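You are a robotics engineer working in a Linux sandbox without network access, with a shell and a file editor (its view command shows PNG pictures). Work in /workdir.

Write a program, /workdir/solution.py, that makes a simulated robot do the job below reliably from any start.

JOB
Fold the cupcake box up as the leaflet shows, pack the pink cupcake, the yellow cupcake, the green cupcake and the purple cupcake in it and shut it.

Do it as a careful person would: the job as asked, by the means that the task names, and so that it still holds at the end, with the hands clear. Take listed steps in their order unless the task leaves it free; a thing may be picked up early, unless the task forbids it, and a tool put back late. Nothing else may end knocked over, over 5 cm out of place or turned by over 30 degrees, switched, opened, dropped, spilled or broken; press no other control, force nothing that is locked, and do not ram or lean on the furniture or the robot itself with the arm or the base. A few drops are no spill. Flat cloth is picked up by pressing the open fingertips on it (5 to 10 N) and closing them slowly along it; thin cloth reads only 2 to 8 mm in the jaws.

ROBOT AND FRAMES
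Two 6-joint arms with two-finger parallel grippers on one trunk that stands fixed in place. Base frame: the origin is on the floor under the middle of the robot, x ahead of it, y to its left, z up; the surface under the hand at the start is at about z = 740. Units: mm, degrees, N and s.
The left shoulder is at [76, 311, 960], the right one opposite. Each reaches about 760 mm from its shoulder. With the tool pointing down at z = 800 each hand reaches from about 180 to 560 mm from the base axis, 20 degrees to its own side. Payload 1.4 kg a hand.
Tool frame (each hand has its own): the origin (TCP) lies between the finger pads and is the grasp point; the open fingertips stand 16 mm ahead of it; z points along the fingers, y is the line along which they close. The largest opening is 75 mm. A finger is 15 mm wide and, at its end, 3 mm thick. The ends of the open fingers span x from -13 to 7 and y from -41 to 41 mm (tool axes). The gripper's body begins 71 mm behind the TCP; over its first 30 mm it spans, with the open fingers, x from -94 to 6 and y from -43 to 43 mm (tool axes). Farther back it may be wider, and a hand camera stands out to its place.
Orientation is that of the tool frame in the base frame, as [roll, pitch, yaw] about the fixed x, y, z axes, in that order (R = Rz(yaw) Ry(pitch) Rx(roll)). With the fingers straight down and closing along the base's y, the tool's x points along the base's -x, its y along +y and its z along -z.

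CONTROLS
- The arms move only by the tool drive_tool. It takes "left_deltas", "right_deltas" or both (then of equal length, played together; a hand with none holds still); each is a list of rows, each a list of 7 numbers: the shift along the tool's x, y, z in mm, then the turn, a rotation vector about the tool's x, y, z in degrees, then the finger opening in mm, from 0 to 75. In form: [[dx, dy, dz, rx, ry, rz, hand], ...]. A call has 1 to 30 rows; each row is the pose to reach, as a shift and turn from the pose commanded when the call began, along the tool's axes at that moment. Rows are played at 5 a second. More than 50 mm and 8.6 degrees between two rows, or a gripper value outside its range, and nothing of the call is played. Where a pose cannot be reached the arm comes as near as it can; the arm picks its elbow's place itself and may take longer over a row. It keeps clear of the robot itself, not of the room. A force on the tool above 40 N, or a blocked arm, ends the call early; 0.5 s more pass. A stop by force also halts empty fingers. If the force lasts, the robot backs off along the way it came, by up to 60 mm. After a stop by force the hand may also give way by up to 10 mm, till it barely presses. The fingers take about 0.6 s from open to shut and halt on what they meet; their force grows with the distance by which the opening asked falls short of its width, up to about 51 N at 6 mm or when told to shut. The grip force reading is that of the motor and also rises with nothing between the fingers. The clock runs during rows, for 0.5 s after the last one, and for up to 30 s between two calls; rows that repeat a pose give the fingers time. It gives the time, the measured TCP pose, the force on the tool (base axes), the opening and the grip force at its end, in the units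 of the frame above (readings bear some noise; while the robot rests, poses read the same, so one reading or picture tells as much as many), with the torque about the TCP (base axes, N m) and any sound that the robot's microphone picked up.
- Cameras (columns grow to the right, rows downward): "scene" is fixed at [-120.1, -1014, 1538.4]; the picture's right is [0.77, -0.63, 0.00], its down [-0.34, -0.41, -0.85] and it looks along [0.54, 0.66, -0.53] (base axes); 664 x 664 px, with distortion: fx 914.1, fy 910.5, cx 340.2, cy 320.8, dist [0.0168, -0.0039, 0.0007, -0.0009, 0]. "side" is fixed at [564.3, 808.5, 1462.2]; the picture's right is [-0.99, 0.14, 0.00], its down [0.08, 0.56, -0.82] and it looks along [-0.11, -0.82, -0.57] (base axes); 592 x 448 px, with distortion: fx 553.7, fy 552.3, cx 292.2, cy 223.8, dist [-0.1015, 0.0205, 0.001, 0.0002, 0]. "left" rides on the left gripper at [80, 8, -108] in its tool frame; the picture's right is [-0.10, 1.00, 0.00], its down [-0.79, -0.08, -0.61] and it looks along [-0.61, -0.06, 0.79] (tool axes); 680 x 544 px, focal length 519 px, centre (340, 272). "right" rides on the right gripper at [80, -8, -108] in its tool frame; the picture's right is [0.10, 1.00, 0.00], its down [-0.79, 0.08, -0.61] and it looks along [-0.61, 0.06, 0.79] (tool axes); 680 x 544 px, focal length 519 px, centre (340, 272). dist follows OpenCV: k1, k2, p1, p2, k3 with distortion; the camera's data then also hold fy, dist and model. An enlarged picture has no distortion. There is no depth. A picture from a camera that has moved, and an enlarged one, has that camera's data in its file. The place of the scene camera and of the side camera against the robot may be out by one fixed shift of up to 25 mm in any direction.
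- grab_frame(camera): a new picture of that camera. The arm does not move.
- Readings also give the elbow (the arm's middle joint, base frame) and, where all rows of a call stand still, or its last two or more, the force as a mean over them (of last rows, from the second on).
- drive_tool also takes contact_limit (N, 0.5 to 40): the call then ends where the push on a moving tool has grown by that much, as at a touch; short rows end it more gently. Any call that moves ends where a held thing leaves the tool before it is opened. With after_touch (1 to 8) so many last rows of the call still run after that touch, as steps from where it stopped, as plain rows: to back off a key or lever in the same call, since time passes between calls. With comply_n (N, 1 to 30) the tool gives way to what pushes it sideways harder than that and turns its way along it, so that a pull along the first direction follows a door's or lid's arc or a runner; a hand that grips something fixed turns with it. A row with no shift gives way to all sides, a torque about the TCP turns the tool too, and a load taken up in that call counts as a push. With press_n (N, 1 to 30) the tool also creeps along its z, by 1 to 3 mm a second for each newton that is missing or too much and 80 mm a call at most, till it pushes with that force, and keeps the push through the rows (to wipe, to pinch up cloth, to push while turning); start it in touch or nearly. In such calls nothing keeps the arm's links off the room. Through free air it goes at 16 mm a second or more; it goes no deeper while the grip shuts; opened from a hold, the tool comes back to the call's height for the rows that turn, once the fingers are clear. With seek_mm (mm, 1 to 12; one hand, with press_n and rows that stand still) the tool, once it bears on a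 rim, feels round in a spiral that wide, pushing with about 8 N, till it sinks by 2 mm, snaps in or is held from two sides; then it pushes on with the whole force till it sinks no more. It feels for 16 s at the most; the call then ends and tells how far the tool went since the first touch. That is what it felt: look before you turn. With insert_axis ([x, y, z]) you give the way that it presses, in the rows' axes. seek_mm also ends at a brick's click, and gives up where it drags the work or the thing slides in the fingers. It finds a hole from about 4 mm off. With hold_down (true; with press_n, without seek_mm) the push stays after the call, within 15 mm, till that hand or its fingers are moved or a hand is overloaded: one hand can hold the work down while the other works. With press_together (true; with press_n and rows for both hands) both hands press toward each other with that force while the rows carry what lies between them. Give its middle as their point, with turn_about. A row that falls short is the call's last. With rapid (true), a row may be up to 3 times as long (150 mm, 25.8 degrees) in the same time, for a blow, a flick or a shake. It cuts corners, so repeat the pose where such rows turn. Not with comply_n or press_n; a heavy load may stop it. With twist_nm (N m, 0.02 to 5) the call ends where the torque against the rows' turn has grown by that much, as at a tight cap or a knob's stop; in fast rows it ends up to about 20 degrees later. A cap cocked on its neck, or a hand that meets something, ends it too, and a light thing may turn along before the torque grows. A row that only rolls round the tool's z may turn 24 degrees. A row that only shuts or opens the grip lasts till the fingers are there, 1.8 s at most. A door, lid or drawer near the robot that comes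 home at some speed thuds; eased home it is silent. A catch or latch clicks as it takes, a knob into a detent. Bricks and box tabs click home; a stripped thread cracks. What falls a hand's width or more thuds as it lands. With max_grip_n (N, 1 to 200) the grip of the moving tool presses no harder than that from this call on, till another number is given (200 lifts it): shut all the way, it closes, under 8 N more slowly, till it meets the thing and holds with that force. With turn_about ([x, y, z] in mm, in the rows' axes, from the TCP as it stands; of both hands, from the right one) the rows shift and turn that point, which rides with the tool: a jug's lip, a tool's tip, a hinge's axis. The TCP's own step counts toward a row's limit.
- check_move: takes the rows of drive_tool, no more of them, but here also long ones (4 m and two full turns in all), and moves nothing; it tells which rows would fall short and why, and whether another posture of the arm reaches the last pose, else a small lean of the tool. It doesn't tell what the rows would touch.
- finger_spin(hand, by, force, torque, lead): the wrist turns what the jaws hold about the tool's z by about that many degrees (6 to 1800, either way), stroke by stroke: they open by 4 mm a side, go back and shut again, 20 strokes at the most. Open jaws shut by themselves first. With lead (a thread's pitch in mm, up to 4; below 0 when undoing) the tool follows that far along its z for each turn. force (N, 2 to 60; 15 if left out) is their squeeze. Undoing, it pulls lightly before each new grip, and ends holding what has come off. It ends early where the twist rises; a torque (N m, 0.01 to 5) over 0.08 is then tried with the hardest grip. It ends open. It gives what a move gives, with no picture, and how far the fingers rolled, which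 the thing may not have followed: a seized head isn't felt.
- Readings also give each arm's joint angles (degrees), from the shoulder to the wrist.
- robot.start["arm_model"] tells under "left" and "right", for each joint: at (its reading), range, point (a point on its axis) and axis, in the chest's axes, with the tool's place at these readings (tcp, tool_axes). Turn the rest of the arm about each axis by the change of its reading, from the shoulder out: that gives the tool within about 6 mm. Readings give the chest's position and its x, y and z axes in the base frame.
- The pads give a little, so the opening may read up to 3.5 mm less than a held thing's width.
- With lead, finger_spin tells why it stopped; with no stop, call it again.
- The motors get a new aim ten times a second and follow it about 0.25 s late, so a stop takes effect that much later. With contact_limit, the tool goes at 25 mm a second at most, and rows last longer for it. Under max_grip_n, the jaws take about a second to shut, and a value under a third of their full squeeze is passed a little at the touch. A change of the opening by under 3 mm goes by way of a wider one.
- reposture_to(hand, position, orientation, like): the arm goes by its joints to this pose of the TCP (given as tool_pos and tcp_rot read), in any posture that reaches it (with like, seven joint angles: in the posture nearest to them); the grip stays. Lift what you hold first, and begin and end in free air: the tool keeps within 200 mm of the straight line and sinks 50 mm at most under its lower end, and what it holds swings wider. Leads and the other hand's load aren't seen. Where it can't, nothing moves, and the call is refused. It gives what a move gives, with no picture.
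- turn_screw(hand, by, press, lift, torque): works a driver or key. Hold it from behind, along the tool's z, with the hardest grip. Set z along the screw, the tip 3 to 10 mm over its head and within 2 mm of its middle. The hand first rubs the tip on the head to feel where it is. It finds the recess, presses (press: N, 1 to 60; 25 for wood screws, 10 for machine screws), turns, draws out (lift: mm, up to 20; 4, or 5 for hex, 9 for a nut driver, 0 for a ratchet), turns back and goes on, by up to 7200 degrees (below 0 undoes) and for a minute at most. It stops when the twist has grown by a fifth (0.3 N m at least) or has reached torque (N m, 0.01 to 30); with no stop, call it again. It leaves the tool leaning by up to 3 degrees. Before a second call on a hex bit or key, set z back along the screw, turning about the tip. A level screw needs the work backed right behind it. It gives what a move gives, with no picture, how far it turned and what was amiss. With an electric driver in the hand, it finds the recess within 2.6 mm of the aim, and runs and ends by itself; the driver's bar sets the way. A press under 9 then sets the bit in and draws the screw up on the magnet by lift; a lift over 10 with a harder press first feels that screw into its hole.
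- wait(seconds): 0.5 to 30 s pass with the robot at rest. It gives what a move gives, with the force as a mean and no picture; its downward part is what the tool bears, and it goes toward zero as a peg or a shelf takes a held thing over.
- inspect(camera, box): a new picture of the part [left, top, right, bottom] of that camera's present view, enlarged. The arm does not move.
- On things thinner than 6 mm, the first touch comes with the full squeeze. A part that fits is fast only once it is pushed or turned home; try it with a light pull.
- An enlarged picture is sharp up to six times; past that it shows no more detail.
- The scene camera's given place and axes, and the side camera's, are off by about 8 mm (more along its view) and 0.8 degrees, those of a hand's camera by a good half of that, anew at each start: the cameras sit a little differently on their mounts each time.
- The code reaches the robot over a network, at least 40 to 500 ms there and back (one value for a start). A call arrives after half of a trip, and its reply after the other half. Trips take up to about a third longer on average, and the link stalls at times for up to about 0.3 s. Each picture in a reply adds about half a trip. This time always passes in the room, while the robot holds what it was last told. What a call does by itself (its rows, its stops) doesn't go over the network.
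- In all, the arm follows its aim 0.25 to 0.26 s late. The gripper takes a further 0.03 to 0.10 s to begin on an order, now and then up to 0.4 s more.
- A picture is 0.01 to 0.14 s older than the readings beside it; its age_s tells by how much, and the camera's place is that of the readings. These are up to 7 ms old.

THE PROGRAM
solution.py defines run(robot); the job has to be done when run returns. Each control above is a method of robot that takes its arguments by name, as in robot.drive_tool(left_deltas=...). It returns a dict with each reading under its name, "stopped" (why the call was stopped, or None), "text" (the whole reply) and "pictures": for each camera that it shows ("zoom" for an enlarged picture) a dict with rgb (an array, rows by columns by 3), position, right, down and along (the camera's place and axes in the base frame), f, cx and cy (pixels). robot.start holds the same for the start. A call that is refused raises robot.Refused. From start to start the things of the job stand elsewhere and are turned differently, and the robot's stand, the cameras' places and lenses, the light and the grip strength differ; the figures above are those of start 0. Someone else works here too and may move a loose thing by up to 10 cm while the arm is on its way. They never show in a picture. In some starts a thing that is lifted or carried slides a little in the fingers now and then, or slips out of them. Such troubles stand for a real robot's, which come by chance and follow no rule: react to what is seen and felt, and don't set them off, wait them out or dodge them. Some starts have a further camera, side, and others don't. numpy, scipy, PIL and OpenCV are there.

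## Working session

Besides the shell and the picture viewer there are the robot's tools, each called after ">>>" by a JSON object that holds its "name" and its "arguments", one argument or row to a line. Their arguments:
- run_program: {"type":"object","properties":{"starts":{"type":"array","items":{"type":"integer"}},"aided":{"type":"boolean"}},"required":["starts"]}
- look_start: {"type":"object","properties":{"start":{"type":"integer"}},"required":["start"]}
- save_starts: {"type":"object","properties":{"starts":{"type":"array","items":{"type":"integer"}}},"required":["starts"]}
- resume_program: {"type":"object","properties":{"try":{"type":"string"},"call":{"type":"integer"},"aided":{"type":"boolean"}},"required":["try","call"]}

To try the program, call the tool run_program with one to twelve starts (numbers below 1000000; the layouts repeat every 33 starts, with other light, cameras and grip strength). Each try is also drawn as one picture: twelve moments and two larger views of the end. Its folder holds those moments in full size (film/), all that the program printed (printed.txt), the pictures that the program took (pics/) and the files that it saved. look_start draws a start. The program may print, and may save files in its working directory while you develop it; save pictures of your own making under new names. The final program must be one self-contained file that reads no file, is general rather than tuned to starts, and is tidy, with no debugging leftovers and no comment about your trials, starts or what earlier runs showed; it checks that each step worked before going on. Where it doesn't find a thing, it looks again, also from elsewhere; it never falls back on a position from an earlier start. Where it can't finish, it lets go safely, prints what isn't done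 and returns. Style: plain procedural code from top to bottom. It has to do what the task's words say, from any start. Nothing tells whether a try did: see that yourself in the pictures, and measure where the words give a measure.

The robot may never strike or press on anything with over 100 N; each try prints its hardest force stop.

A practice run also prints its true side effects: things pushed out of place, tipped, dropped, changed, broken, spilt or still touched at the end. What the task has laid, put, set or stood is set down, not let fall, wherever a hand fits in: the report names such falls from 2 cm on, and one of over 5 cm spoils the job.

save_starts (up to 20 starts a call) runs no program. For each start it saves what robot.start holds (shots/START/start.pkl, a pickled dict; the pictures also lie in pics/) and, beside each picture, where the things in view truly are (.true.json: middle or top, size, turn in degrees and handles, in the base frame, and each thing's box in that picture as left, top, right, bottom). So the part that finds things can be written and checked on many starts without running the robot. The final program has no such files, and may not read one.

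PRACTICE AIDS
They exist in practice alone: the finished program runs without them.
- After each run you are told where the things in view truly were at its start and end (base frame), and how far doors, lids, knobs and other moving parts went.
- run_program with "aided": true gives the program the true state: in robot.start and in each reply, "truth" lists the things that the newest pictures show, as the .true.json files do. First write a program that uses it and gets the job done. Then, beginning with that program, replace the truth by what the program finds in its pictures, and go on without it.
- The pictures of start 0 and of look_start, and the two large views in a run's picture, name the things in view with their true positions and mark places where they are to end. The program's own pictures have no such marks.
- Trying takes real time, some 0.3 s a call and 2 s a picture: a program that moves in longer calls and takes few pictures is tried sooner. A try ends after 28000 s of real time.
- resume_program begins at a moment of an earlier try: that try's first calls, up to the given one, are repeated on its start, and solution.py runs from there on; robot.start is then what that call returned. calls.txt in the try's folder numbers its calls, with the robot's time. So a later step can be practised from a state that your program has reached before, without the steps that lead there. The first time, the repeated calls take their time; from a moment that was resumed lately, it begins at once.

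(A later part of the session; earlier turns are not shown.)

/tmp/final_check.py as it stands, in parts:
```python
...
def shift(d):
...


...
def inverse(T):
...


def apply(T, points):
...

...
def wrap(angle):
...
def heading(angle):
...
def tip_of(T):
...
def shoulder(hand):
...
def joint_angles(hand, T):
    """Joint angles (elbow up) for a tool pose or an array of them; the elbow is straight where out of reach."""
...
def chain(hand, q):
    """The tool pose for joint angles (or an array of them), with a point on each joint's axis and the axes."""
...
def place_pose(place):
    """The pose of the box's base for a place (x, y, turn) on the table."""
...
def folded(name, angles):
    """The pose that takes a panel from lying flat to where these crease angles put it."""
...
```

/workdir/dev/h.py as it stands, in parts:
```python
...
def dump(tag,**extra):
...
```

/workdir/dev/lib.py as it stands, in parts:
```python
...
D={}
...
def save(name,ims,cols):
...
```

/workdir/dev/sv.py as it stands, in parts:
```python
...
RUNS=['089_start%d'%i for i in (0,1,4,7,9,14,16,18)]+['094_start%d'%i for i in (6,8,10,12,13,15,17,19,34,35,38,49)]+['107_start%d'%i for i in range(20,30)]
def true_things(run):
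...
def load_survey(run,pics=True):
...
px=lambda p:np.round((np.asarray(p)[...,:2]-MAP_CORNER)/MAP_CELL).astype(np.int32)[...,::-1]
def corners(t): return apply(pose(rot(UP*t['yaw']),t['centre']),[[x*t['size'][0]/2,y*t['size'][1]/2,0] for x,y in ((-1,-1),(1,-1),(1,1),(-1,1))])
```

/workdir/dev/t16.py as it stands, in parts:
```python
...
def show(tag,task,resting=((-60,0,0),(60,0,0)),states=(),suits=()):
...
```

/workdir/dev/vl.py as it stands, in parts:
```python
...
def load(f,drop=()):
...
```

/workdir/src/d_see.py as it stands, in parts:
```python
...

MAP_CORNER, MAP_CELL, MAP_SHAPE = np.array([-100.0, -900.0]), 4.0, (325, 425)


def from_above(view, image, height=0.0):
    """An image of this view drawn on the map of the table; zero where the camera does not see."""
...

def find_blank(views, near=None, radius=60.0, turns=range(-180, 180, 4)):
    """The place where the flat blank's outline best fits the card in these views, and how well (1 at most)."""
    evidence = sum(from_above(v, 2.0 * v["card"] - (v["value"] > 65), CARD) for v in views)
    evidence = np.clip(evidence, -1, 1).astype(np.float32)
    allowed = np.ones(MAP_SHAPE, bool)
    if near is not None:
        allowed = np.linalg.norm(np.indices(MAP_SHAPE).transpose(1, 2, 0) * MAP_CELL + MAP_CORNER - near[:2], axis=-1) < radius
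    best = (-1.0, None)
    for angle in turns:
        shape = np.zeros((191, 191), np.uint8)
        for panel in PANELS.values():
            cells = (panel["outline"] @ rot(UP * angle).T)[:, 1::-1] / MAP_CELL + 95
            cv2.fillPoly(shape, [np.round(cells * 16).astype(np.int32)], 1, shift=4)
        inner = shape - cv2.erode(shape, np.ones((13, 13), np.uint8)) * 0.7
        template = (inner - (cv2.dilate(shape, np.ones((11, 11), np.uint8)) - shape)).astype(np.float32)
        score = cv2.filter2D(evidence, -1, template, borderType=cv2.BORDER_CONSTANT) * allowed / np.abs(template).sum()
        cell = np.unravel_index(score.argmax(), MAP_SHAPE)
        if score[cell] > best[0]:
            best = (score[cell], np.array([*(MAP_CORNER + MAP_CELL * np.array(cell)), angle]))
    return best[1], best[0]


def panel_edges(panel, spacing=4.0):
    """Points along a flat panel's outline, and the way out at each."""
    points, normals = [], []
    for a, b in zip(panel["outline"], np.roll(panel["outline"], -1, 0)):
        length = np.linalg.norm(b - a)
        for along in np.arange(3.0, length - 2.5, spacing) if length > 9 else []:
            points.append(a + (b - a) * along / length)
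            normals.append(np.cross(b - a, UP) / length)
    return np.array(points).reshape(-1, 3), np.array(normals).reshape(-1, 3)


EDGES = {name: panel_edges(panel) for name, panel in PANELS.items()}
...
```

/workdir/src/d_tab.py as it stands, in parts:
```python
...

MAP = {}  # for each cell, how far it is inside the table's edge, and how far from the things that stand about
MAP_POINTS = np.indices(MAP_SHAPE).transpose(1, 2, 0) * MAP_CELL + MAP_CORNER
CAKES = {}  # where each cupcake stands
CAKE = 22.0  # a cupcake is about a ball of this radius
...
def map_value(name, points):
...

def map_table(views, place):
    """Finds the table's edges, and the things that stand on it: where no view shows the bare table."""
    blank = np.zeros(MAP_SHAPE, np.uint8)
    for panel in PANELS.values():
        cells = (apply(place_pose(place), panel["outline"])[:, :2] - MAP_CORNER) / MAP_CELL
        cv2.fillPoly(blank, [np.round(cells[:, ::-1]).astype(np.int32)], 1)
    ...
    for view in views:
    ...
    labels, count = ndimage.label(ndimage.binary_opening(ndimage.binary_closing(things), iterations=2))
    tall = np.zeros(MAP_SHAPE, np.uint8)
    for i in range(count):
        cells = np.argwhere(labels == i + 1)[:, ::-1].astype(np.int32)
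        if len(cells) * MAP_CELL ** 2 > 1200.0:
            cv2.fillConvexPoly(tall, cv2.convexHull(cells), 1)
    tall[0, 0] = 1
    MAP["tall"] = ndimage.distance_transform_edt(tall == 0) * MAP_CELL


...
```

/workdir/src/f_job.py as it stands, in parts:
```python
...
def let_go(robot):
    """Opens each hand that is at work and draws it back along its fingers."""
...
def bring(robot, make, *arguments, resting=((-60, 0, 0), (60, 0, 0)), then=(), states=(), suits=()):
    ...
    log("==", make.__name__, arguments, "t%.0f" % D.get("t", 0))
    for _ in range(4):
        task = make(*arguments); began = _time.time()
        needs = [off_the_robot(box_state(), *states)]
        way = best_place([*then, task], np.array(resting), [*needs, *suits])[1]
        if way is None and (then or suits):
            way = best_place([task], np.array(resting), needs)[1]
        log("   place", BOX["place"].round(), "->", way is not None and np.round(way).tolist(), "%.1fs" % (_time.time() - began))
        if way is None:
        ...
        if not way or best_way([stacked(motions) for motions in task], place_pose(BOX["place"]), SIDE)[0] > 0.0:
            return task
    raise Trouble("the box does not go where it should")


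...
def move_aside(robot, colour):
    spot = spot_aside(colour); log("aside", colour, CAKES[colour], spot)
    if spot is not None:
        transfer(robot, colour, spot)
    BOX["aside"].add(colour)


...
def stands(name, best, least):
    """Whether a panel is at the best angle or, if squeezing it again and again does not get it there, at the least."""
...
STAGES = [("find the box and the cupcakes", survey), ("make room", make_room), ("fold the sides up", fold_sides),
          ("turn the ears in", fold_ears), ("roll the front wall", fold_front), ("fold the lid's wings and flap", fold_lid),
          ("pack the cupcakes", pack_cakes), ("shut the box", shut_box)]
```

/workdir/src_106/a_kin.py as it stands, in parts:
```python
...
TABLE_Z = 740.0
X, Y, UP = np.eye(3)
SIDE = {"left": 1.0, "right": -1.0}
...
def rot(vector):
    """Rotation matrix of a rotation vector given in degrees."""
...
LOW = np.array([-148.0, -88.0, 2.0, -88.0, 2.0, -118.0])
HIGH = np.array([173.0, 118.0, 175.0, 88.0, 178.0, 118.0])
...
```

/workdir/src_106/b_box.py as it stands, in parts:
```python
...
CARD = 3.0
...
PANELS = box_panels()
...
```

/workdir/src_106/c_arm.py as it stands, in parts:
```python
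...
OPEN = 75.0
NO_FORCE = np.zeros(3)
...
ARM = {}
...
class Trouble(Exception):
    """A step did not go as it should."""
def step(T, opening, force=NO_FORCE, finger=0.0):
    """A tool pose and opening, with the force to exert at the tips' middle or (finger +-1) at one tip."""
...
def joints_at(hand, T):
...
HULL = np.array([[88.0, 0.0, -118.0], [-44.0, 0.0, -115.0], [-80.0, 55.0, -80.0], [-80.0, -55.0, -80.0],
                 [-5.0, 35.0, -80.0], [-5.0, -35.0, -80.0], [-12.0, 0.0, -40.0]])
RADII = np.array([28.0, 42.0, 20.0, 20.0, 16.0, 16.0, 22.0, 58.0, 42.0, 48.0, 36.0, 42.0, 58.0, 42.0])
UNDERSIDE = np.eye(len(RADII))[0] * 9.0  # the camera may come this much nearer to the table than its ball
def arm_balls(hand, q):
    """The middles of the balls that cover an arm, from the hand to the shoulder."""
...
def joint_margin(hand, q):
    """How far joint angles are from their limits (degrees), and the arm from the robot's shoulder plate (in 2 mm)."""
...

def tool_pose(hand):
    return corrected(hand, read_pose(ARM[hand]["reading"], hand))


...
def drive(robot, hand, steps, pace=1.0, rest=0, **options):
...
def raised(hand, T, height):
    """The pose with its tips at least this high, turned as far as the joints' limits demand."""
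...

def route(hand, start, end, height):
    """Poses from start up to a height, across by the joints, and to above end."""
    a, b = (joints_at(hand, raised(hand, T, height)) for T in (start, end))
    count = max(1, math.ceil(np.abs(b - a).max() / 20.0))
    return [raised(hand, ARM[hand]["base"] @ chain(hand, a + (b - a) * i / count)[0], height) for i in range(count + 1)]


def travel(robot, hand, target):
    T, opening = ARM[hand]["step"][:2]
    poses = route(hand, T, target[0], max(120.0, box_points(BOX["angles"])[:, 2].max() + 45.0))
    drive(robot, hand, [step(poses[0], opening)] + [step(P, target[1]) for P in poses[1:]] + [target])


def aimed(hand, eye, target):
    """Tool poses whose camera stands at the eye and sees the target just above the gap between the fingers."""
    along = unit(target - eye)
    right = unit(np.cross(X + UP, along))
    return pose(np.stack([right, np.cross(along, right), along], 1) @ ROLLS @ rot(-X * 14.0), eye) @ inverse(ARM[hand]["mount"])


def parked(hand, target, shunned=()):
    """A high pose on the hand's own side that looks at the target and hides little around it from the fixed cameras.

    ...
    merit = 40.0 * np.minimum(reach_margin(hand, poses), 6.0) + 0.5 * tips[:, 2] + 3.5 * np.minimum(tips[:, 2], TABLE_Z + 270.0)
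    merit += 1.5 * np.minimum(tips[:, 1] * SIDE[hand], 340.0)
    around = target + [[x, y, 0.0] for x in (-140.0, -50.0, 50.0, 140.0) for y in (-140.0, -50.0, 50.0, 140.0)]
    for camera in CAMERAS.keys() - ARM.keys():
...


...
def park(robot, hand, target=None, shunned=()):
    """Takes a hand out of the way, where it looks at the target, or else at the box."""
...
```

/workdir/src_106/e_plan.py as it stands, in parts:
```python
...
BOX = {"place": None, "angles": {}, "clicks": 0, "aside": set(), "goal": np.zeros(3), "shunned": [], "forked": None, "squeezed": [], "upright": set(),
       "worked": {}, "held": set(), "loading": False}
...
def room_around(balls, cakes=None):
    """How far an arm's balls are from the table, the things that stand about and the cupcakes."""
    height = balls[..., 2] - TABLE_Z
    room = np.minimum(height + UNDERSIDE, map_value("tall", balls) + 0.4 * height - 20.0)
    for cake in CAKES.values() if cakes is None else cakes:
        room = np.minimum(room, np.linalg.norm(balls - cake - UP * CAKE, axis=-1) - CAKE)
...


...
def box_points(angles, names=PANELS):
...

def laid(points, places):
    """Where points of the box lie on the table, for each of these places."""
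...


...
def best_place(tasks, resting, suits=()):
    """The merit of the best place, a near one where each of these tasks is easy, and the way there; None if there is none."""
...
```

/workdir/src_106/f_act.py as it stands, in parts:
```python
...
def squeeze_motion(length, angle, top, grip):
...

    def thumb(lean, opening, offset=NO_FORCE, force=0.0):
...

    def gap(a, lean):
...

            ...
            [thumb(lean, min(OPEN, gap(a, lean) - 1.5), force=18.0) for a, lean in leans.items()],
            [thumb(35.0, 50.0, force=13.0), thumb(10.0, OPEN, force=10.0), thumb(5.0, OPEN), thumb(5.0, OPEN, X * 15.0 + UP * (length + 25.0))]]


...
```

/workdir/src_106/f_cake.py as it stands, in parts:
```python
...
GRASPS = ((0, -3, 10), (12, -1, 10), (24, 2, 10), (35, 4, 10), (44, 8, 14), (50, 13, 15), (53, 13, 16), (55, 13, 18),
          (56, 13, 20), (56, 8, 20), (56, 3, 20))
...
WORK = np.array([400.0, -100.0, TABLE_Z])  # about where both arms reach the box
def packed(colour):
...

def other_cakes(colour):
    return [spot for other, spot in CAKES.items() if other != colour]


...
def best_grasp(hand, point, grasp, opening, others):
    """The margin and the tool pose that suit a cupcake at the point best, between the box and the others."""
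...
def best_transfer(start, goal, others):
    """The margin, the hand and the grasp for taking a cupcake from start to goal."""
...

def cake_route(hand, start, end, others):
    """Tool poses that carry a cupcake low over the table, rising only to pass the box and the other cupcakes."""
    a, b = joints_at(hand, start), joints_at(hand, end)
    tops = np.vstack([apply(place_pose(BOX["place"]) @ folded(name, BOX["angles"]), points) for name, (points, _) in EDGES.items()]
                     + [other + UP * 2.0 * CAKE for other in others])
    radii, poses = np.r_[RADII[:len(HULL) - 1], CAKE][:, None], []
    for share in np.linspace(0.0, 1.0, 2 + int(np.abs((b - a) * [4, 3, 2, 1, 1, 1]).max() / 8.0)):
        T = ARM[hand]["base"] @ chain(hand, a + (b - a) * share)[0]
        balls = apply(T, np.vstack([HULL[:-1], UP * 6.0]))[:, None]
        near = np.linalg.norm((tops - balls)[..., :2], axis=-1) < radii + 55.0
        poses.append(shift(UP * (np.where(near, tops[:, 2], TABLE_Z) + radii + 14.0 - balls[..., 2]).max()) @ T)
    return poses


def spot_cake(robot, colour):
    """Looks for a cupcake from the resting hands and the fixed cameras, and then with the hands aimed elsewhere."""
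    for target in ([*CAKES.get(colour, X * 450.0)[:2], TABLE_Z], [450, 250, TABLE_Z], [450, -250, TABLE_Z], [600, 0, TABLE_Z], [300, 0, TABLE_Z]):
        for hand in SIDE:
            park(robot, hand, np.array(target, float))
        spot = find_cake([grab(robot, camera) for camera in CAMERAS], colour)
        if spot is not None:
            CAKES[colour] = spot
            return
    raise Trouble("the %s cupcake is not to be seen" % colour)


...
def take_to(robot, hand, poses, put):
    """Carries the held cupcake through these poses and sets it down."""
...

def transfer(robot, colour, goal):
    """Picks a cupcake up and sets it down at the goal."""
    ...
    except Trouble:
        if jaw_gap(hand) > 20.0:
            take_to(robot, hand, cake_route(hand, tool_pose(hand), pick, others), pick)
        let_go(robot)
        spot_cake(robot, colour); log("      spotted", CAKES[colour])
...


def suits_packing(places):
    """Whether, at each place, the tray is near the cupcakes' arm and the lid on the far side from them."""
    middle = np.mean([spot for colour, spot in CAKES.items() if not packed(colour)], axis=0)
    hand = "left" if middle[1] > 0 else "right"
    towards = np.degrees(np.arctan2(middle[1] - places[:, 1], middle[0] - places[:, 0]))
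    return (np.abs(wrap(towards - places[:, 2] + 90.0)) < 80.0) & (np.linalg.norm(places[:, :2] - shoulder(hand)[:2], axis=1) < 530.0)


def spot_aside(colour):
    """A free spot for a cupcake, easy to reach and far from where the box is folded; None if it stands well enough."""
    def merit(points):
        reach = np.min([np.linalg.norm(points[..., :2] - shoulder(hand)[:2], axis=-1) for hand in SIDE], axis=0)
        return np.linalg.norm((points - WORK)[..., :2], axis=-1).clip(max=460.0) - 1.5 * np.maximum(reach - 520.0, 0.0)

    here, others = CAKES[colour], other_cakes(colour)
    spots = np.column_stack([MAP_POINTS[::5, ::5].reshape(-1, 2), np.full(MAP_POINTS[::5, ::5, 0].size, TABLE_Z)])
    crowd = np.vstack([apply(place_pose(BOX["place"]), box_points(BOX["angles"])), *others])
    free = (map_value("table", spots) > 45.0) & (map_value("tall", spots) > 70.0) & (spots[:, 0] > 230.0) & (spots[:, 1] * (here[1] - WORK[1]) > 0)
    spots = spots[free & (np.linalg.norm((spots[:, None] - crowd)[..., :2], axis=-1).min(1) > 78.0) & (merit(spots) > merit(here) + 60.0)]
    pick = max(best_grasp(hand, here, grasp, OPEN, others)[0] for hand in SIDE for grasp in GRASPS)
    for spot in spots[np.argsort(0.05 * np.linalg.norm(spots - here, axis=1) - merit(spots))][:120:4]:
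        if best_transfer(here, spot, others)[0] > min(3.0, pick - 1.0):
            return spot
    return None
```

View /workdir/pics/m.png

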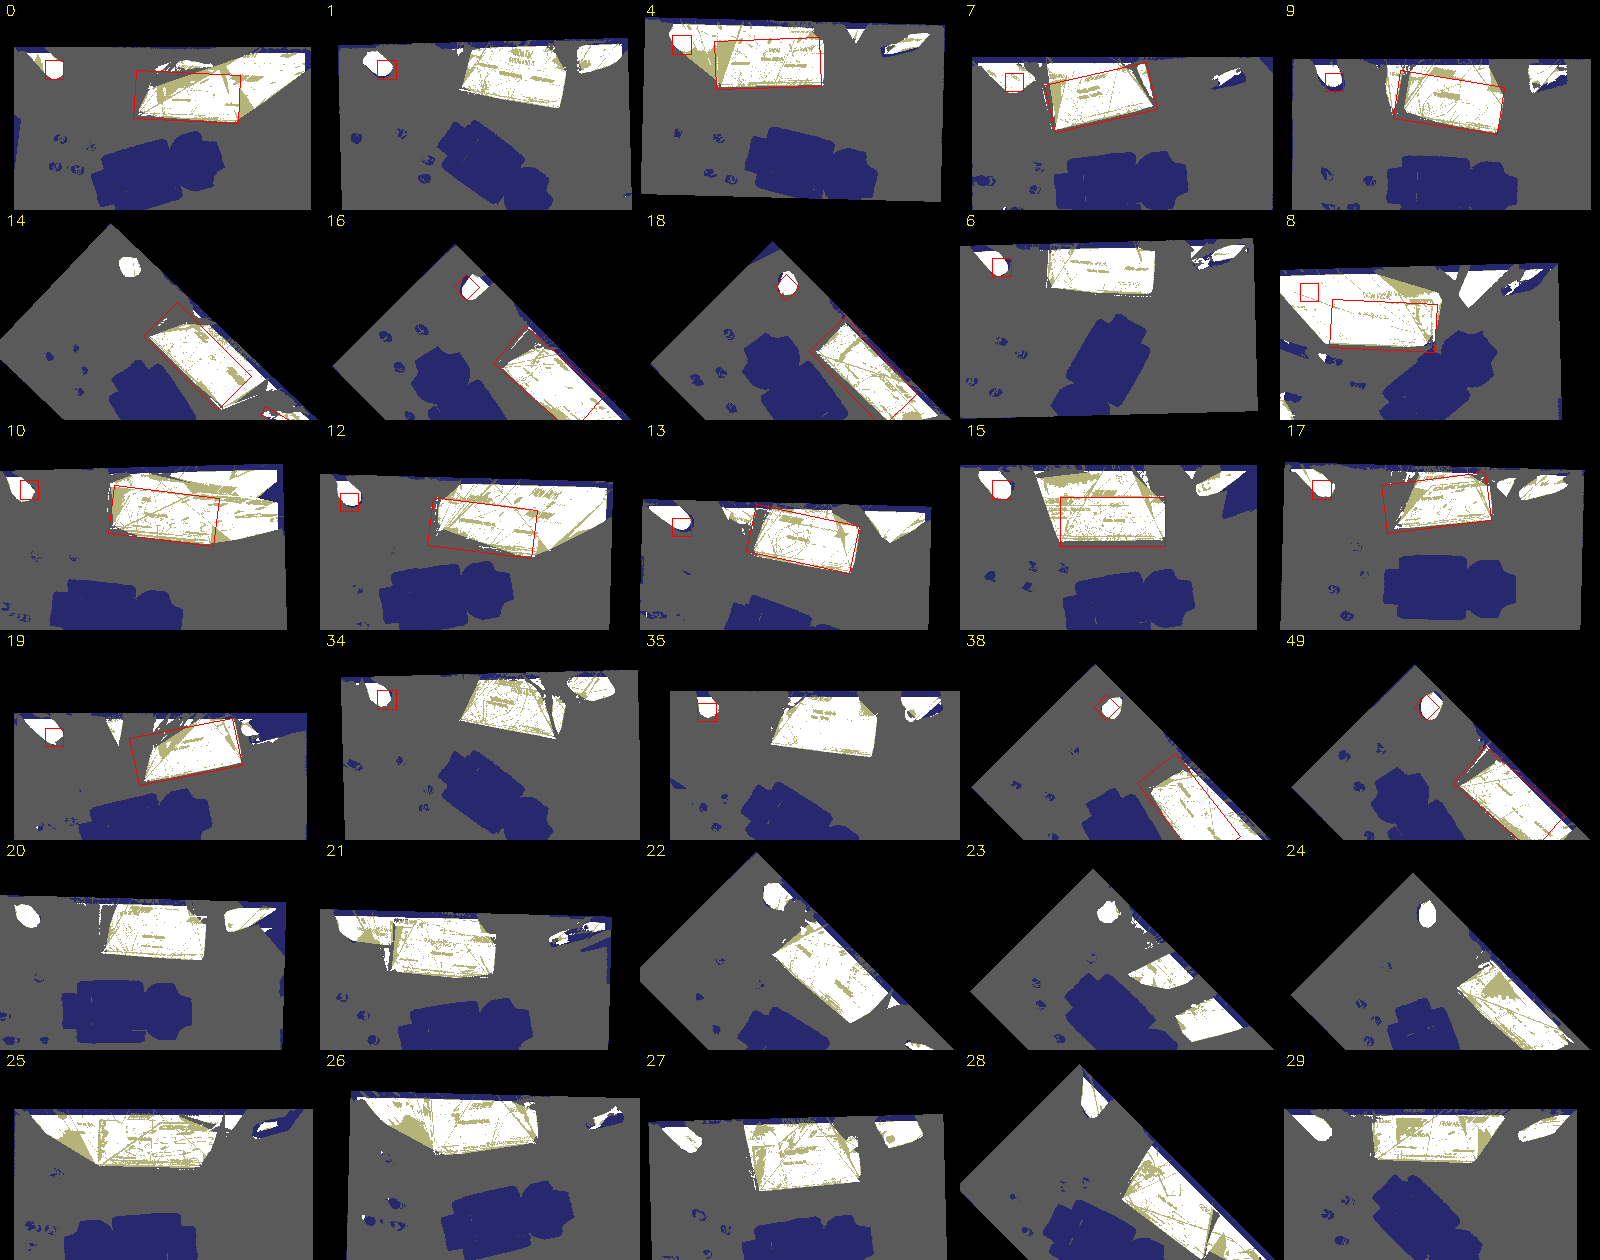

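```bash
cd /workdir && python - <<'EOF'
p='/workdir/src/d_see.py'; s=open(p).read()
old=s[s.index('def find_blank'):s.index('def panel_edges')]
new='''def best_match(evidence, template, angle, allowed=True):
    """How well a template, turned by the angle, fits a map at best (1 at most), and the place (x, y, turn) where it does."""
    score = cv2.filter2D(evidence.astype(np.float32), -1, template.astype(np.float32), borderType=cv2.BORDER_CONSTANT) * allowed
    cell = np.unravel_index(score.argmax(), MAP_SHAPE)
    return score[cell] / np.abs(template).sum(), np.r_[MAP_POINTS[cell], angle]


def find_blank(views, near=None, radius=60.0, turns=range(-180, 180, 4)):
    """The place where the flat blank's outline best fits the card in these views, and how well."""
    evidence = np.clip(sum(from_above(v, 2.0 * v["card"] - (v["value"] > 65), CARD) for v in views), -1, 1)
    allowed = near is None or np.linalg.norm(MAP_POINTS - near[:2], axis=-1) < radius
    matches = []
    for angle in turns:
        shape = np.zeros((191, 191), np.uint8)
        for panel in PANELS.values():
            cells = (panel["outline"] @ rot(UP * angle).T)[:, 1::-1] / MAP_CELL + 95
            cv2.fillPoly(shape, [np.round(cells * 16).astype(np.int32)], 1, shift=4)
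        inner = shape - cv2.erode(shape, np.ones((13, 13), np.uint8)) * 0.7
        matches.append(best_match(evidence, inner - (cv2.dilate(shape, np.ones((11, 11), np.uint8)) - shape), angle, allowed))
    return max(matches, key=lambda match: match[0])[::-1]


'''
s=s.replace(old,new)
s=s.replace('''(325, 425)
''','''(325, 425)
MAP_POINTS = np.indices(MAP_SHAPE).transpose(1, 2, 0) * MAP_CELL + MAP_CORNER
''')
open(p,'w').write(s)
p='/workdir/src/d_tab.py'; s=open(p).read()
s=s.replace('''MAP = {}  # for each cell, how far it is inside the table's edge, and how far from the things that stand about
MAP_POINTS = np.indices(MAP_SHAPE).transpose(1, 2, 0) * MAP_CELL + MAP_CORNER
''','''MAP = {}  # for each cell, how far it is inside the table's edge and from the things that stand about; and the leaflet's place
LEAFLET = np.array([195.0, 225.0, 270.0])  # the depth, the half width and the height of its stand, which leans back
''')
s=s.replace('''def map_table(views, place):''','''def find_leaflet(evidence):
    """The place of the middle of the leaflet's front edge, turned the way that it leans; far off if it does not show."""
    cells, matches = (np.indices((131, 131)).transpose(1, 2, 0) - 65) * MAP_CELL, []
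    for angle in range(-90, 91, 2):
        depth, along = np.moveaxis(cells @ rot(UP * angle)[:2, :2], -1, 0)
        face = (np.abs(along) < 205.0) & (depth >= 0.0) & (depth < 90.0)
        beside = (np.abs(along) < 250.0) & (depth > -45.0) & (depth < 40.0) & ~face
        matches.append(best_match(evidence, face * (1.5 - depth / 90.0) - 1.2 * beside, angle))
    fit, place = max(matches, key=lambda match: match[0]); log("leaflet", place, "%.2f" % fit)
    return place if fit > 0.35 else np.array([5000.0, 0.0, 0.0])


def things_gap(points):
    """How far points are from the leaflet and from the low things that stand about; till those are mapped, from where they may be."""
    if not MAP:
        return points[..., 2] - TABLE_Z - LEAFLET[2] + np.maximum(380.0 - points[..., 0], 0.0)
    depth, along, height = np.moveaxis(apply(inverse(place_pose(MAP["leaflet"])), points), -1, 0)
    across = np.max([0.45 * height - 0.89 * depth - 12.0, height - LEAFLET[2], depth - LEAFLET[0]], axis=0)
    leaflet = np.hypot(across.clip(0.0), (np.abs(along) - LEAFLET[1]).clip(0.0)) + across.clip(max=0.0) * (np.abs(along) < LEAFLET[1])
    return np.minimum(leaflet, np.hypot(map_value("things", points).clip(0.0), (height - 85.0).clip(0.0)) - 12.0)


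def map_table(views, place):''')
s=s.replace('''    tall = np.zeros(MAP_SHAPE, np.uint8)
''','''    MAP["leaflet"] = find_leaflet(np.clip((lit - 2.0 * bare) / (lit + bare + 0.5), -0.7, 0.7) / 0.7 - 2.0 * (around < 10.0) * (bare < 0.5))
    depth, along = np.moveaxis((MAP_POINTS - MAP["leaflet"][:2]) @ rot(UP * MAP["leaflet"][2])[:2, :2], -1, 0)
    taken = ((depth > -8.0) & (depth < LEAFLET[0]) & (np.abs(along) < LEAFLET[1])).astype(np.uint8)
''').replace('''cv2.fillConvexPoly(tall, cv2.convexHull(cells), 1)
    tall[0, 0] = 1
    MAP["tall"] = ndimage.distance_transform_edt(tall == 0) * MAP_CELL''','''cv2.fillConvexPoly(taken, cv2.convexHull(cells), 1)
    taken[0, 0] = 1
    MAP["things"] = ndimage.distance_transform_edt(taken == 0) * MAP_CELL''')
open(p,'w').write(s)
EOF
sed -i 's/map_value("tall"/map_value("things"/g' src/*.py; grep -n '"tall"' src/*.py
cat > dev/mp2.py <<'EOF'
exec(open('/workdir/dev/sv.py').read())
ims=[]; keep={}
def log(*a): D['l']=a
for run in RUNS:
    views=load_survey(run); map_table(views,BOX['place']); keep[run]=dict(MAP)
    im=np.zeros((*MAP_SHAPE,3),np.uint8); im[MAP['table']>0]=(90,90,90); im[MAP['things']==0]=(200,200,200)
    T=true_things(run); L=place_pose(MAP['leaflet'])
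    for t in T.values(): cv2.polylines(im,[px(corners(t))],True,(255,0,0))
    cv2.polylines(im,[px(apply(L,[[0,-210,0],[0,210,0],[193,210,0],[193,-210,0]]))],True,(0,0,255))
    e=''
    if 'leaflet' in T:
        t=T['leaflet']; e=(apply(inverse(L),t['centre'])[:2]-[96.5,0]).round(),round(wrap(t['yaw']+90-MAP['leaflet'][2]))
    print(run,*D['l'][1:],e)
    im=np.ascontiguousarray(im[::-1,::-1][5:215,100:420]); cv2.putText(im,run[9:],(5,15),0,0.5,(255,255,0)); ims.append(im)
save('pics/m.png',ims,5); pickle.dump(keep,open('/tmp/maps.pkl','wb'))
EOF
time python dev/mp2.py
```

```text
089_start0 [ 700. -352.   -4.] 0.88 (array([-7.,  7.]), 1)
089_start1 [ 772. -360.  -10.] 0.90 
089_start4 [ 828. -136.    2.] 0.88 (array([-1., 19.]), 0)
089_start7 [ 700. -184.   14.] 0.91 (array([-7., -4.]), -1)
089_start9 [ 680. -264.  -10.] 0.89 (array([-8.,  1.]), 1)
089_start14 [ 516. -344.  -44.] 0.90 (array([-8., 18.]), -1)
089_start16 [ 400. -484.  -42.] 0.90 (array([ 1., 42.]), 1)
089_start18 [788. 140.  44.] 0.87 (array([-726., -278.]), -90)
094_start6 [ 840. -164.   -4.] 0.88 
094_start8 [636.  32.  -2.] 0.86 (array([-17., -45.]), -1)
094_start10 [688. 464.  90.] 0.84 (array([-818., -107.]), -97)
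094_start12 [ 660. -260.  -10.] 0.85 (array([-12.,  23.]), 3)
094_start13 [ 596. -256.  -10.] 0.88 (array([ 7., 19.]), -2)
094_start15 [ 688. -212.    0.] 0.89 (array([-14.,  -2.]), 0)
094_start17 [ 756. -264.    6.] 0.88 (array([-3., 27.]), 1)
094_start19 [ 608. -376.   12.] 0.91 (array([-9., 12.]), -1)
094_start34 [ 772. -352.  -12.] 0.88 
094_start35 [ 692. -328.   -6.] 0.95 
094_start38 [ 380. -460.  -54.] 0.89 (array([-4., 29.]), 2)
094_start49 [852.  48.  44.] 0.85 (array([-743., -163.]), -85)
107_start20 [ 704. -208.   -4.] 0.90 
107_start21 [632. -72.  -6.] 0.89 
107_start22 [ 572. -288.  -40.] 0.92 
107_start23 [788. 148.  46.] 0.84 
107_start24 [ 436. -456.  -42.] 0.87 
107_start25 [516. 344.  90.] 0.83 
107_start26 [ 772. -260.    6.] 0.90 
107_start27 [ 628. -280.    6.] 0.92 
107_start28 [ 456. -408.  -36.] 0.88 
107_start29 [ 728. -184.   -2.] 0.89 
real	0m47.916s
user	0m45.703s
sys	0m3.289s
```

View /workdir/pics/m.png

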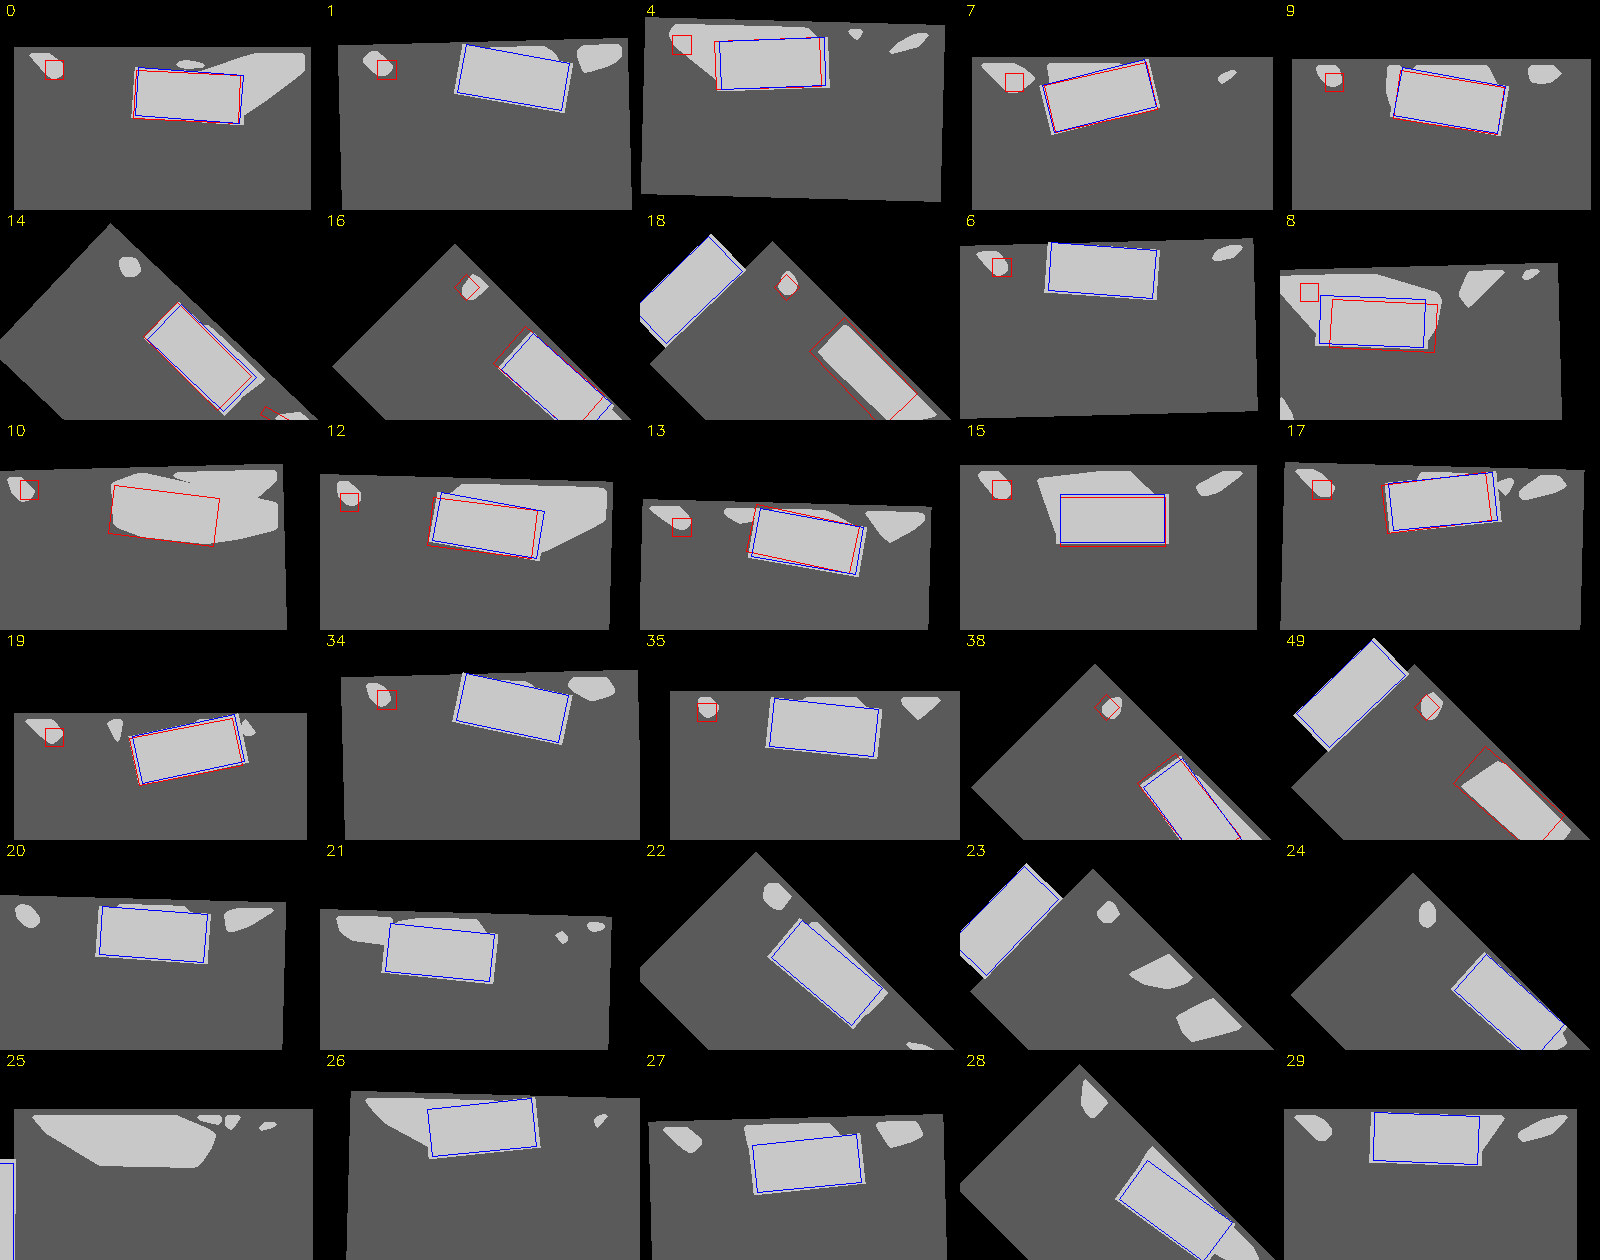

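```bash
cd /workdir && python - <<'EOF'
def sub(p,*pairs):
    p='/workdir/src/'+p; s=open(p).read()
    for a,b in pairs:
        if isinstance(a,tuple): a=s[s.index(a[0]):s.index(a[1])]
        assert s.count(a)==1,(p,a,s.count(a))
        s=s.replace(a,b)
    open(p,'w').write(s)
sub('d_tab.py',
 ('np.array([195.0, 225.0, 270.0])','np.array([195.0, 240.0, 270.0])'),
 ('- 1.2 * beside, angle))','- 1.2 * beside, angle, MAP["table"] > 110.0))'),
 ('''    MAP["leaflet"] = find_leaflet(np.clip((lit - 2.0 * bare) / (lit + bare + 0.5), -0.7, 0.7) / 0.7 - 2.0 * (around < 10.0) * (bare < 0.5))
''','''    evidence = np.clip(1.4 * (lit - 2.0 * bare) / (lit + bare + 0.5), -1.0, 1.0) * (MAP["table"] > 10.0)
    MAP["leaflet"] = find_leaflet(np.where(around < 10.0, -1.0, evidence))
'''),
 ('0.89 * depth - 12.0','0.89 * depth - 14.0'),
 ('points[..., 2] - TABLE_Z - LEAFLET[2] + np.maximum(380.0 - points[..., 0], 0.0)','points[..., 2] - TABLE_Z - LEAFLET[2]'),
 ('(depth > -8.0)','(depth > -12.0)'))
sub('c_arm.py',
 ('def tool_pose(hand):','''def hand_gap(hand, q):
    """How far the open hand and the wrist keep off the things that stand about."""
    T = chain(hand, q)[0]
    fingers = np.minimum(*(things_gap(tip_of(T) + T[..., :3, 1] * way) for way in (-40.0, 40.0))) - 5.0
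    return np.minimum(fingers, (things_gap(arm_balls(hand, q)) - RADII)[..., :10].min(-1))


def tool_pose(hand):'''),
 (('def route(hand','def aimed('),'''def route(hand, start, end, height):
    """Poses from start up to a height, across by the joints, and down to above end."""
    a, b = (joints_at(hand, raised(hand, T, height)) for T in (start, end))
    count = max(1, math.ceil(np.abs(b - a).max() / 20.0))
    up, down = ([raised(hand, T, level) for level in np.arange(tip_of(T)[2] - TABLE_Z + 120.0, height - 40.0, 80.0)] for T in (start, end))
    return up + [raised(hand, ARM[hand]["base"] @ chain(hand, q)[0], height) for q in np.linspace(a, b, count + 1)] + down[::-1]


def travel(robot, hand, target):
    """Takes a hand to a step, as high as it must go to pass the box and the things that stand about."""
    def room(poses):
        q = joints_at(hand, np.array(poses))
        return min(hand_gap(hand, np.linspace(q[:-1], q[1:], 5)).min(), 30.0) // 6.0

    T, opening = ARM[hand]["step"][:2]
    least = max(120.0, box_points(BOX["angles"])[:, 2].max() + 45.0)
    poses = max((route(hand, T, target[0], height) for height in np.arange(least, 350.0, 55.0)), key=room)
    drive(robot, hand, [step(poses[0], opening)] + [step(P, target[1]) for P in poses[1:]] + [target])


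'''),
 ('''    merit += 1.5 * np.minimum(tips[:, 1] * SIDE[hand], 340.0)
''','''    merit += 1.5 * np.minimum(tips[:, 1] * SIDE[hand], 340.0) + 8.0 * np.minimum(hand_gap(hand, joints_at(hand, poses)), 30.0)
'''))
sub('e_plan.py',
 ('''    height = balls[..., 2] - TABLE_Z
    room = np.minimum(height + UNDERSIDE, map_value("things", balls) + 0.4 * height - 20.0)
''','''    room = np.minimum(balls[..., 2] - TABLE_Z + UNDERSIDE, things_gap(balls))
'''))
sub('f_cake.py',
 (('def cake_route(','def spot_cake('),'''def cake_route(hand, start, end, others):
    """Tool poses that carry a cupcake low over the table, round what stands high and just over the rest."""
    def lifted(detour):
        poses = shift(np.outer(np.minimum(1.0, 3.0 * np.minimum(shares, 1.0 - shares)), detour)) @ direct
        balls = np.array([apply(T, np.vstack([HULL[:-1], UP * 6.0])) for T in poses])[:, :, None]
        near = np.linalg.norm((tops - balls)[..., :2], axis=-1) < radii + 55.0
        return shift(np.outer((np.where(near, tops[:, 2], TABLE_Z) + radii + 14.0 - balls[..., 2]).max((1, 2)), UP)) @ poses

    def merit(detour):
        poses = lifted(detour)
        q, tips = joints_at(hand, poses), tip_of(poses)
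        room = 3.0 * min(joint_margin(hand, q).min(), 6.0) + min(hand_gap(hand, q).min(), 30.0)
        return room + 0.5 * min(map_value("table", tips).min(), 30.0) - 0.1 * tips[:, 2].max() - 0.04 * np.linalg.norm(detour)

    a, b = joints_at(hand, start), joints_at(hand, end)
    shares = np.linspace(0.0, 1.0, 4 + int(np.abs((b - a) * [4, 3, 2, 1, 1, 1]).max() / 8.0))
    direct = ARM[hand]["base"] @ chain(hand, a + np.outer(shares, b - a))[0]
    tops = np.vstack([box_edges()[::2], *(other + UP * 2.0 * CAKE for other in others)])
    radii = np.r_[RADII[:len(HULL) - 1], CAKE][:, None]
    detour = max([NO_FORCE] + [heading(way) * distance for distance in (70.0, 140.0, 220.0) for way in range(0, 360, 45)], key=merit); log("   detour", detour)
    return [raised(hand, T, tip_of(T)[2] - TABLE_Z) for T in lifted(detour)]


'''),
 ('def transfer(robot','''def put_back(robot, hand, pick, others):
    """Sets a cupcake that is still in the hand down where it was picked up."""
    for _ in range(3):
        try:
            if jaw_gap(hand) > 20.0:
                take_to(robot, hand, cake_route(hand, tool_pose(hand), pick, others), pick)
            return
        except Trouble as trouble:
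            print("While putting a cupcake back,", trouble)


def transfer(robot'''),
 ('''        if jaw_gap(hand) > 20.0:
            take_to(robot, hand, cake_route(hand, tool_pose(hand), pick, others), pick)
        let_go(robot)''','''        put_back(robot, hand, pick, others)
        let_go(robot)'''),
 ('def other_cakes(colour):','''def cakes_hand():
    """The hand on whose side the cupcakes that are not yet packed stand."""
    return "left" if np.median([spot[1] for colour, spot in CAKES.items() if not packed(colour)]) > WORK[1] else "right"


def other_cakes(colour):'''),
 ('''    hand = "left" if middle[1] > 0 else "right"
''',''),
 ('''    return (np.abs(wrap(towards - places[:, 2] + 90.0)) < 80.0) & (np.linalg.norm(places[:, :2] - shoulder(hand)[:2], axis=1) < 530.0)''',
  '''    return (np.abs(wrap(towards - places[:, 2] + 90.0)) < 80.0) & (stretch(cakes_hand(), places) < 530.0)'''),
 ('def suits_packing(','''def stretch(hand, points):
    return np.linalg.norm(points[..., :2] - shoulder(hand)[:2], axis=-1)


def suits_packing('''))
p='/workdir/src/f_cake.py'; s=open(p).read()
s=s[:s.index('def spot_aside(')]+'''def spot_aside(colour):
    """A free spot for a cupcake, far from where the box is folded and easy for the cupcakes' hand; None if it stands well enough.

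    If only the other hand reaches the cupcake, the spot is one where that hand can pass it on."""
    def merit(points):
        return np.linalg.norm((points - WORK)[..., :2], axis=-1).clip(max=460.0) - 1.5 * (stretch(cakes_hand(), points) - 520.0).clip(0.0)

    here, others = CAKES[colour], other_cakes(colour)
    picks = {hand: max(best_grasp(hand, here, grasp, OPEN, others)[0] for grasp in GRASPS) for hand in SIDE}
    least = min(3.0, max(picks.values()) - 1.0)
    spots = np.column_stack([MAP_POINTS[::5, ::5].reshape(-1, 2), np.full(MAP_POINTS[::5, ::5, 0].size, TABLE_Z)])
    free = (map_value("table", spots) > 45.0) & (map_value("things", spots) > 70.0) & (spots[:, 0] > 230.0)
    free &= cdist(spots[:, :2], np.vstack([box_edges()[::4], *others])[:, :2]).min(1) > 78.0
    free &= np.min([stretch(hand, spots) for hand in SIDE if picks[hand] > least], axis=0) < 620.0
    spots = spots[free & (merit(spots) > merit(here) + 60.0)]
    for spot in spots[np.argsort(0.05 * np.linalg.norm(spots - here, axis=1) - merit(spots))][:120:4]:
        if best_transfer(here, spot, others)[0] > least:
            return spot
    return None
'''
open(p,'w').write(s)
sub('e_plan.py',('def laid(points','''def box_edges():
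    """Points along the edges of the box as it stands."""
    return np.vstack([apply(place_pose(BOX["place"]) @ folded(name, BOX["angles"]), points) for name, (points, _) in EDGES.items()])


def laid(points'''))
sub('f_job.py',
 ('''    spot = spot_aside(colour); log("aside", colour, CAKES[colour], spot)
    if spot is not None:
        transfer(robot, colour, spot)
''','''    for _ in SIDE:
        spot = spot_aside(colour); log("aside", colour, CAKES[colour], spot)
        if spot is None:
            break
        transfer(robot, colour, spot)
'''),
 ('''    for _ in range(4):
        task = make(*arguments); began''','''    for goes in range(4):
        task = make(*arguments); began'''),
 ('''        way = best_place([*then, task], np.array(resting), [*needs, *suits])[1]
        if way is None and (then or suits):
            way = best_place([task], np.array(resting), needs)[1]
''','''        merit, way = best_place([*then, task], np.array(resting), [*needs, *suits])
        if then and merit < -4.0 or suits and way is None:
            plain = best_place([task], np.array(resting), needs)
            way = plain[1] if way is None or plain[0] > merit + 6.0 else way
'''),
 ('''            return task
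    raise Trouble("the box does not go''','''            return task
        BOX["shunned"] += [BOX["goal"]] * (goes > 0)
    raise Trouble("the box does not go'''))
sub('f_act.py',
 ('''            [thumb(35.0, 50.0, force=13.0), thumb(10.0''','''            [thumb(35.0, opening, force=13.0) for opening in np.linspace(gap(top, 35.0), 50.0, 4)[1:]]
            + [thumb(10.0'''))
EOF
cat > dev/sim.py <<'EOF'
# whole job with a perfect fake robot: planning feasibility, joint limits, distance to the leaflet
exec(open('/workdir/dev/sv.py').read())
import traceback, io
run=sys.argv[1]; load_survey(run,False); MAP.clear(); MAP.update(pickle.load(open('/tmp/maps.pkl','rb'))[run])
BOX.update(loading=False,held=set(),worked={}); [a.setdefault('adrift',False) for a in ARM.values()]
OUT=open('/tmp/sim_%s.txt'%run,'w'); rng=np.random.default_rng(int(sys.argv[2]) if len(sys.argv)>2 else 0); S={'rows':0,'carry':0,'ev':[],'now':''}
def log(*a):
    print(*a,file=OUT,flush=True)
    if a and a[0] in('==','aside','   transfer'): S['now']=' '.join(map(str,a[1:3]))[:36]
    if a and a[0]=='   carried': S['carry']+=1
    if a and str(a[0]).startswith('TROUBLE'): S['ev'].append('T:'+str(a[1])[:30]+' @'+S['now'])
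def say(*a): pass
L=true_things(run).get('leaflet'); Li=inverse(place_pose([*L['centre'][:2],L['yaw']+90])@shift(-X*96.5) if L else place_pose(MAP['leaflet']))
def lgap(p):
    d,a,h=np.moveaxis(apply(Li,p),-1,0); c=np.max([.45*h-.89*d,h-265,d-193],axis=0); l=np.abs(a)-210
    return np.where((c<0)&(l<0),np.maximum(c,l),np.hypot(c.clip(0),l.clip(0)))
def play(robot,rows,options):
    r=dict(ARM['left']['reading']); r.update({k:v for k,v in ARM['right']['reading'].items() if k.startswith('right')})
    for h in rows[0]:
        q=joint_angles(h,np.array([row[h][0] for row in rows])); lim=np.minimum(q-LOW,HIGH-q).min(); el=q[:,2].min()
        Ts=np.array([row[h][1][0] for row in rows]); op=np.array([row[h][1][1] for row in rows])[:,None]; qq=joints_at(h,Ts)
        g=min((lgap(arm_balls(h,qq))-RADII).min(),*(lgap(tip_of(Ts)+Ts[:,:3,1]*s*op/2).min()-5 for s in(1,-1)))
        who=[f.name for f in traceback.extract_stack()[:-1] if f.name not in('drive','drive_together','<module>')][-2:]
        if g<3: S['ev'].append('leaf%.0f %s %s @%s'%(g,h[0],who,S['now']))
        if lim<-1 or el<20: S['ev'].append('lim%.0f el%.0f %s %s @%s'%(lim,el,h[0],who,S['now']))
        ARM[h]['aim'],ARM[h]['step']=rows[-1][h]; ARM[h]['watches']=None
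        T=chain(h,qq[-1]-ARM[h]['offsets'])[0]; r[h+'_tool_pos']=T[:3,3]; r[h+'_tcp_rot']=Rotation.from_matrix(T[:3,:3]).as_euler('xyz',degrees=True)
    for a in ARM.values(): a['reading']=r
    S['rows']+=len(rows); BOX['clicks']=1
def look(robot):
    for h in SIDE: park(robot,h)
    BOX['worked']={}; BOX['place']=BOX['place']+rng.normal(size=3)*[4,4,1]*(not BOX['loading'] and len(BOX['aside'])==4)
def hold_still(*a): pass
def cake_offset(*a): return np.zeros(3)
def jaw_gap(h): return 42.0
def feel_table(*a): return 0.0
def arrive(*a): pass
t0=time.time(); res='ok'; sys.stdout=io.StringIO()
try:
    for what,f in STAGES[1:int(os.environ.get('LAST',9))]: f(None)
except Trouble as e: res='FAILED %s %s'%(what,e)
except Exception: res=traceback.format_exc()
sys.stdout=sys.__stdout__
print(run,res,'rows',S['rows'],'carries',S['carry'],'cpu %.0f'%(time.time()-t0),*['\n     '+e for e in dict.fromkeys(S['ev'])][:12])
EOF
python dev/mp2.py | awk '{printf "%s | ", $0} NR%2==0 {print ""}'; export OMP_NUM_THREADS=1 OPENBLAS_NUM_THREADS=1; time (echo 107_start23 107_start28 | xargs -n1 -P2 python dev/sim.py); grep -A2 aside /tmp/sim_107_start23.txt | cut -c1-150
```

```text
089_start0 [ 700. -352.   -4.] 0.88 (array([-7.,  7.]), 1) | 089_start1 [ 772. -360.  -10.] 0.90  | 
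089_start4 [ 828. -136.    2.] 0.88 (array([-1., 19.]), 0) | 089_start7 [ 700. -184.   14.] 0.91 (array([-7., -4.]), -1) | 
089_start9 [ 680. -264.  -10.] 0.89 (array([-8.,  1.]), 1) | 089_start14 [ 516. -344.  -44.] 0.90 (array([-8., 18.]), -1) | 
089_start16 [ 400. -484.  -42.] 0.90 (array([ 1., 42.]), 1) | 089_start18 [ 460. -448.  -46.] 0.87 (array([-14.,  15.]), 0) | 
094_start6 [ 840. -164.   -4.] 0.88  | 094_start8 [636.  24.  -2.] 0.87 (array([-17., -37.]), -1) | 
094_start10 [ 700. -240.   -6.] 0.83 (array([-0., -8.]), -1) | 094_start12 [ 660. -260.  -10.] 0.85 (array([-12.,  23.]), 3) | 
094_start13 [ 596. -256.  -10.] 0.88 (array([ 7., 19.]), -2) | 094_start15 [ 688. -212.    0.] 0.89 (array([-14.,  -2.]), 0) | 
094_start17 [ 756. -264.    6.] 0.88 (array([-3., 27.]), 1) | 094_start19 [ 608. -380.   12.] 0.91 (array([-8., 16.]), -1) | 
094_start34 [ 772. -352.  -12.] 0.88  | 094_start35 [ 692. -328.   -6.] 0.94  | 
094_start38 [ 380. -460.  -54.] 0.90 (array([-4., 29.]), 2) | 094_start49 [ 400. -476.  -42.] 0.83 (array([ 6., 36.]), 1) | 
107_start20 [ 704. -208.   -4.] 0.90  | 107_start21 [632. -72.  -6.] 0.89  | 
107_start22 [ 572. -288.  -40.] 0.92  | 107_start23 [ 512. -380.  -46.] 0.86  | 
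107_start24 [ 436. -456.  -42.] 0.87  | 107_start25 [ 704. -208.   -2.] 0.82  | 
107_start26 [ 772. -260.    6.] 0.89  | 107_start27 [ 628. -280.    6.] 0.92  | 
107_start28 [ 456. -408.  -36.] 0.88  | 107_start29 [ 724. -188.   -2.] 0.89  | 
107_start23 Traceback (most recent call last):
  File "/workdir/dev/sim.py", line 40, in <module>
    for what,f in STAGES[1:int(os.environ.get('LAST',9))]: f(None)
                                                           ~^^^^^^
  File "<string>", line 2015, in make_room
  File "<string>", line 1877, in persist
  File "<string>", line 2008, in move_aside
  File "<string>", line 1706, in transfer
  File "<string>", line 1626, in cake_route
  File "<string>", line 1616, in merit
  File "<string>", line 1610, in lifted
  File "<string>", line 41, in shift
  File "<string>", line 36, in pose
ValueError: could not broadcast input array from shape (14,3) into shape (3,)
 rows 35 carries 0 cpu 1
107_start28 Traceback (most recent call last):
  File "/workdir/dev/sim.py", line 40, in <module>
    for what,f in STAGES[1:int(os.environ.get('LAST',9))]: f(None)
                                                           ~^^^^^^
  File "<string>", line 2015, in make_room
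  File "<string>", line 1877, in persist
  File "<string>", line 2008, in move_aside
  File "<string>", line 1706, in transfer
  File "<string>", line 1626, in cake_route
  File "<string>", line 1616, in merit
  File "<string>", line 1610, in lifted
  File "<string>", line 41, in shift
  File "<string>", line 36, in pose
ValueError: could not broadcast input array from shape (11,3) into shape (3,)
 rows 35 carries 0 cpu 1
aside pink [601.3  92.7 740. ] [580. 280. 740.]
   transfer pink [601.3  92.7 740. ] [580. 280. 740.] left (35, 4, 10) margin 12
      miss [0. 0. 0.]
real	0m2.010s
user	0m3.218s
sys	0m0.377s
```

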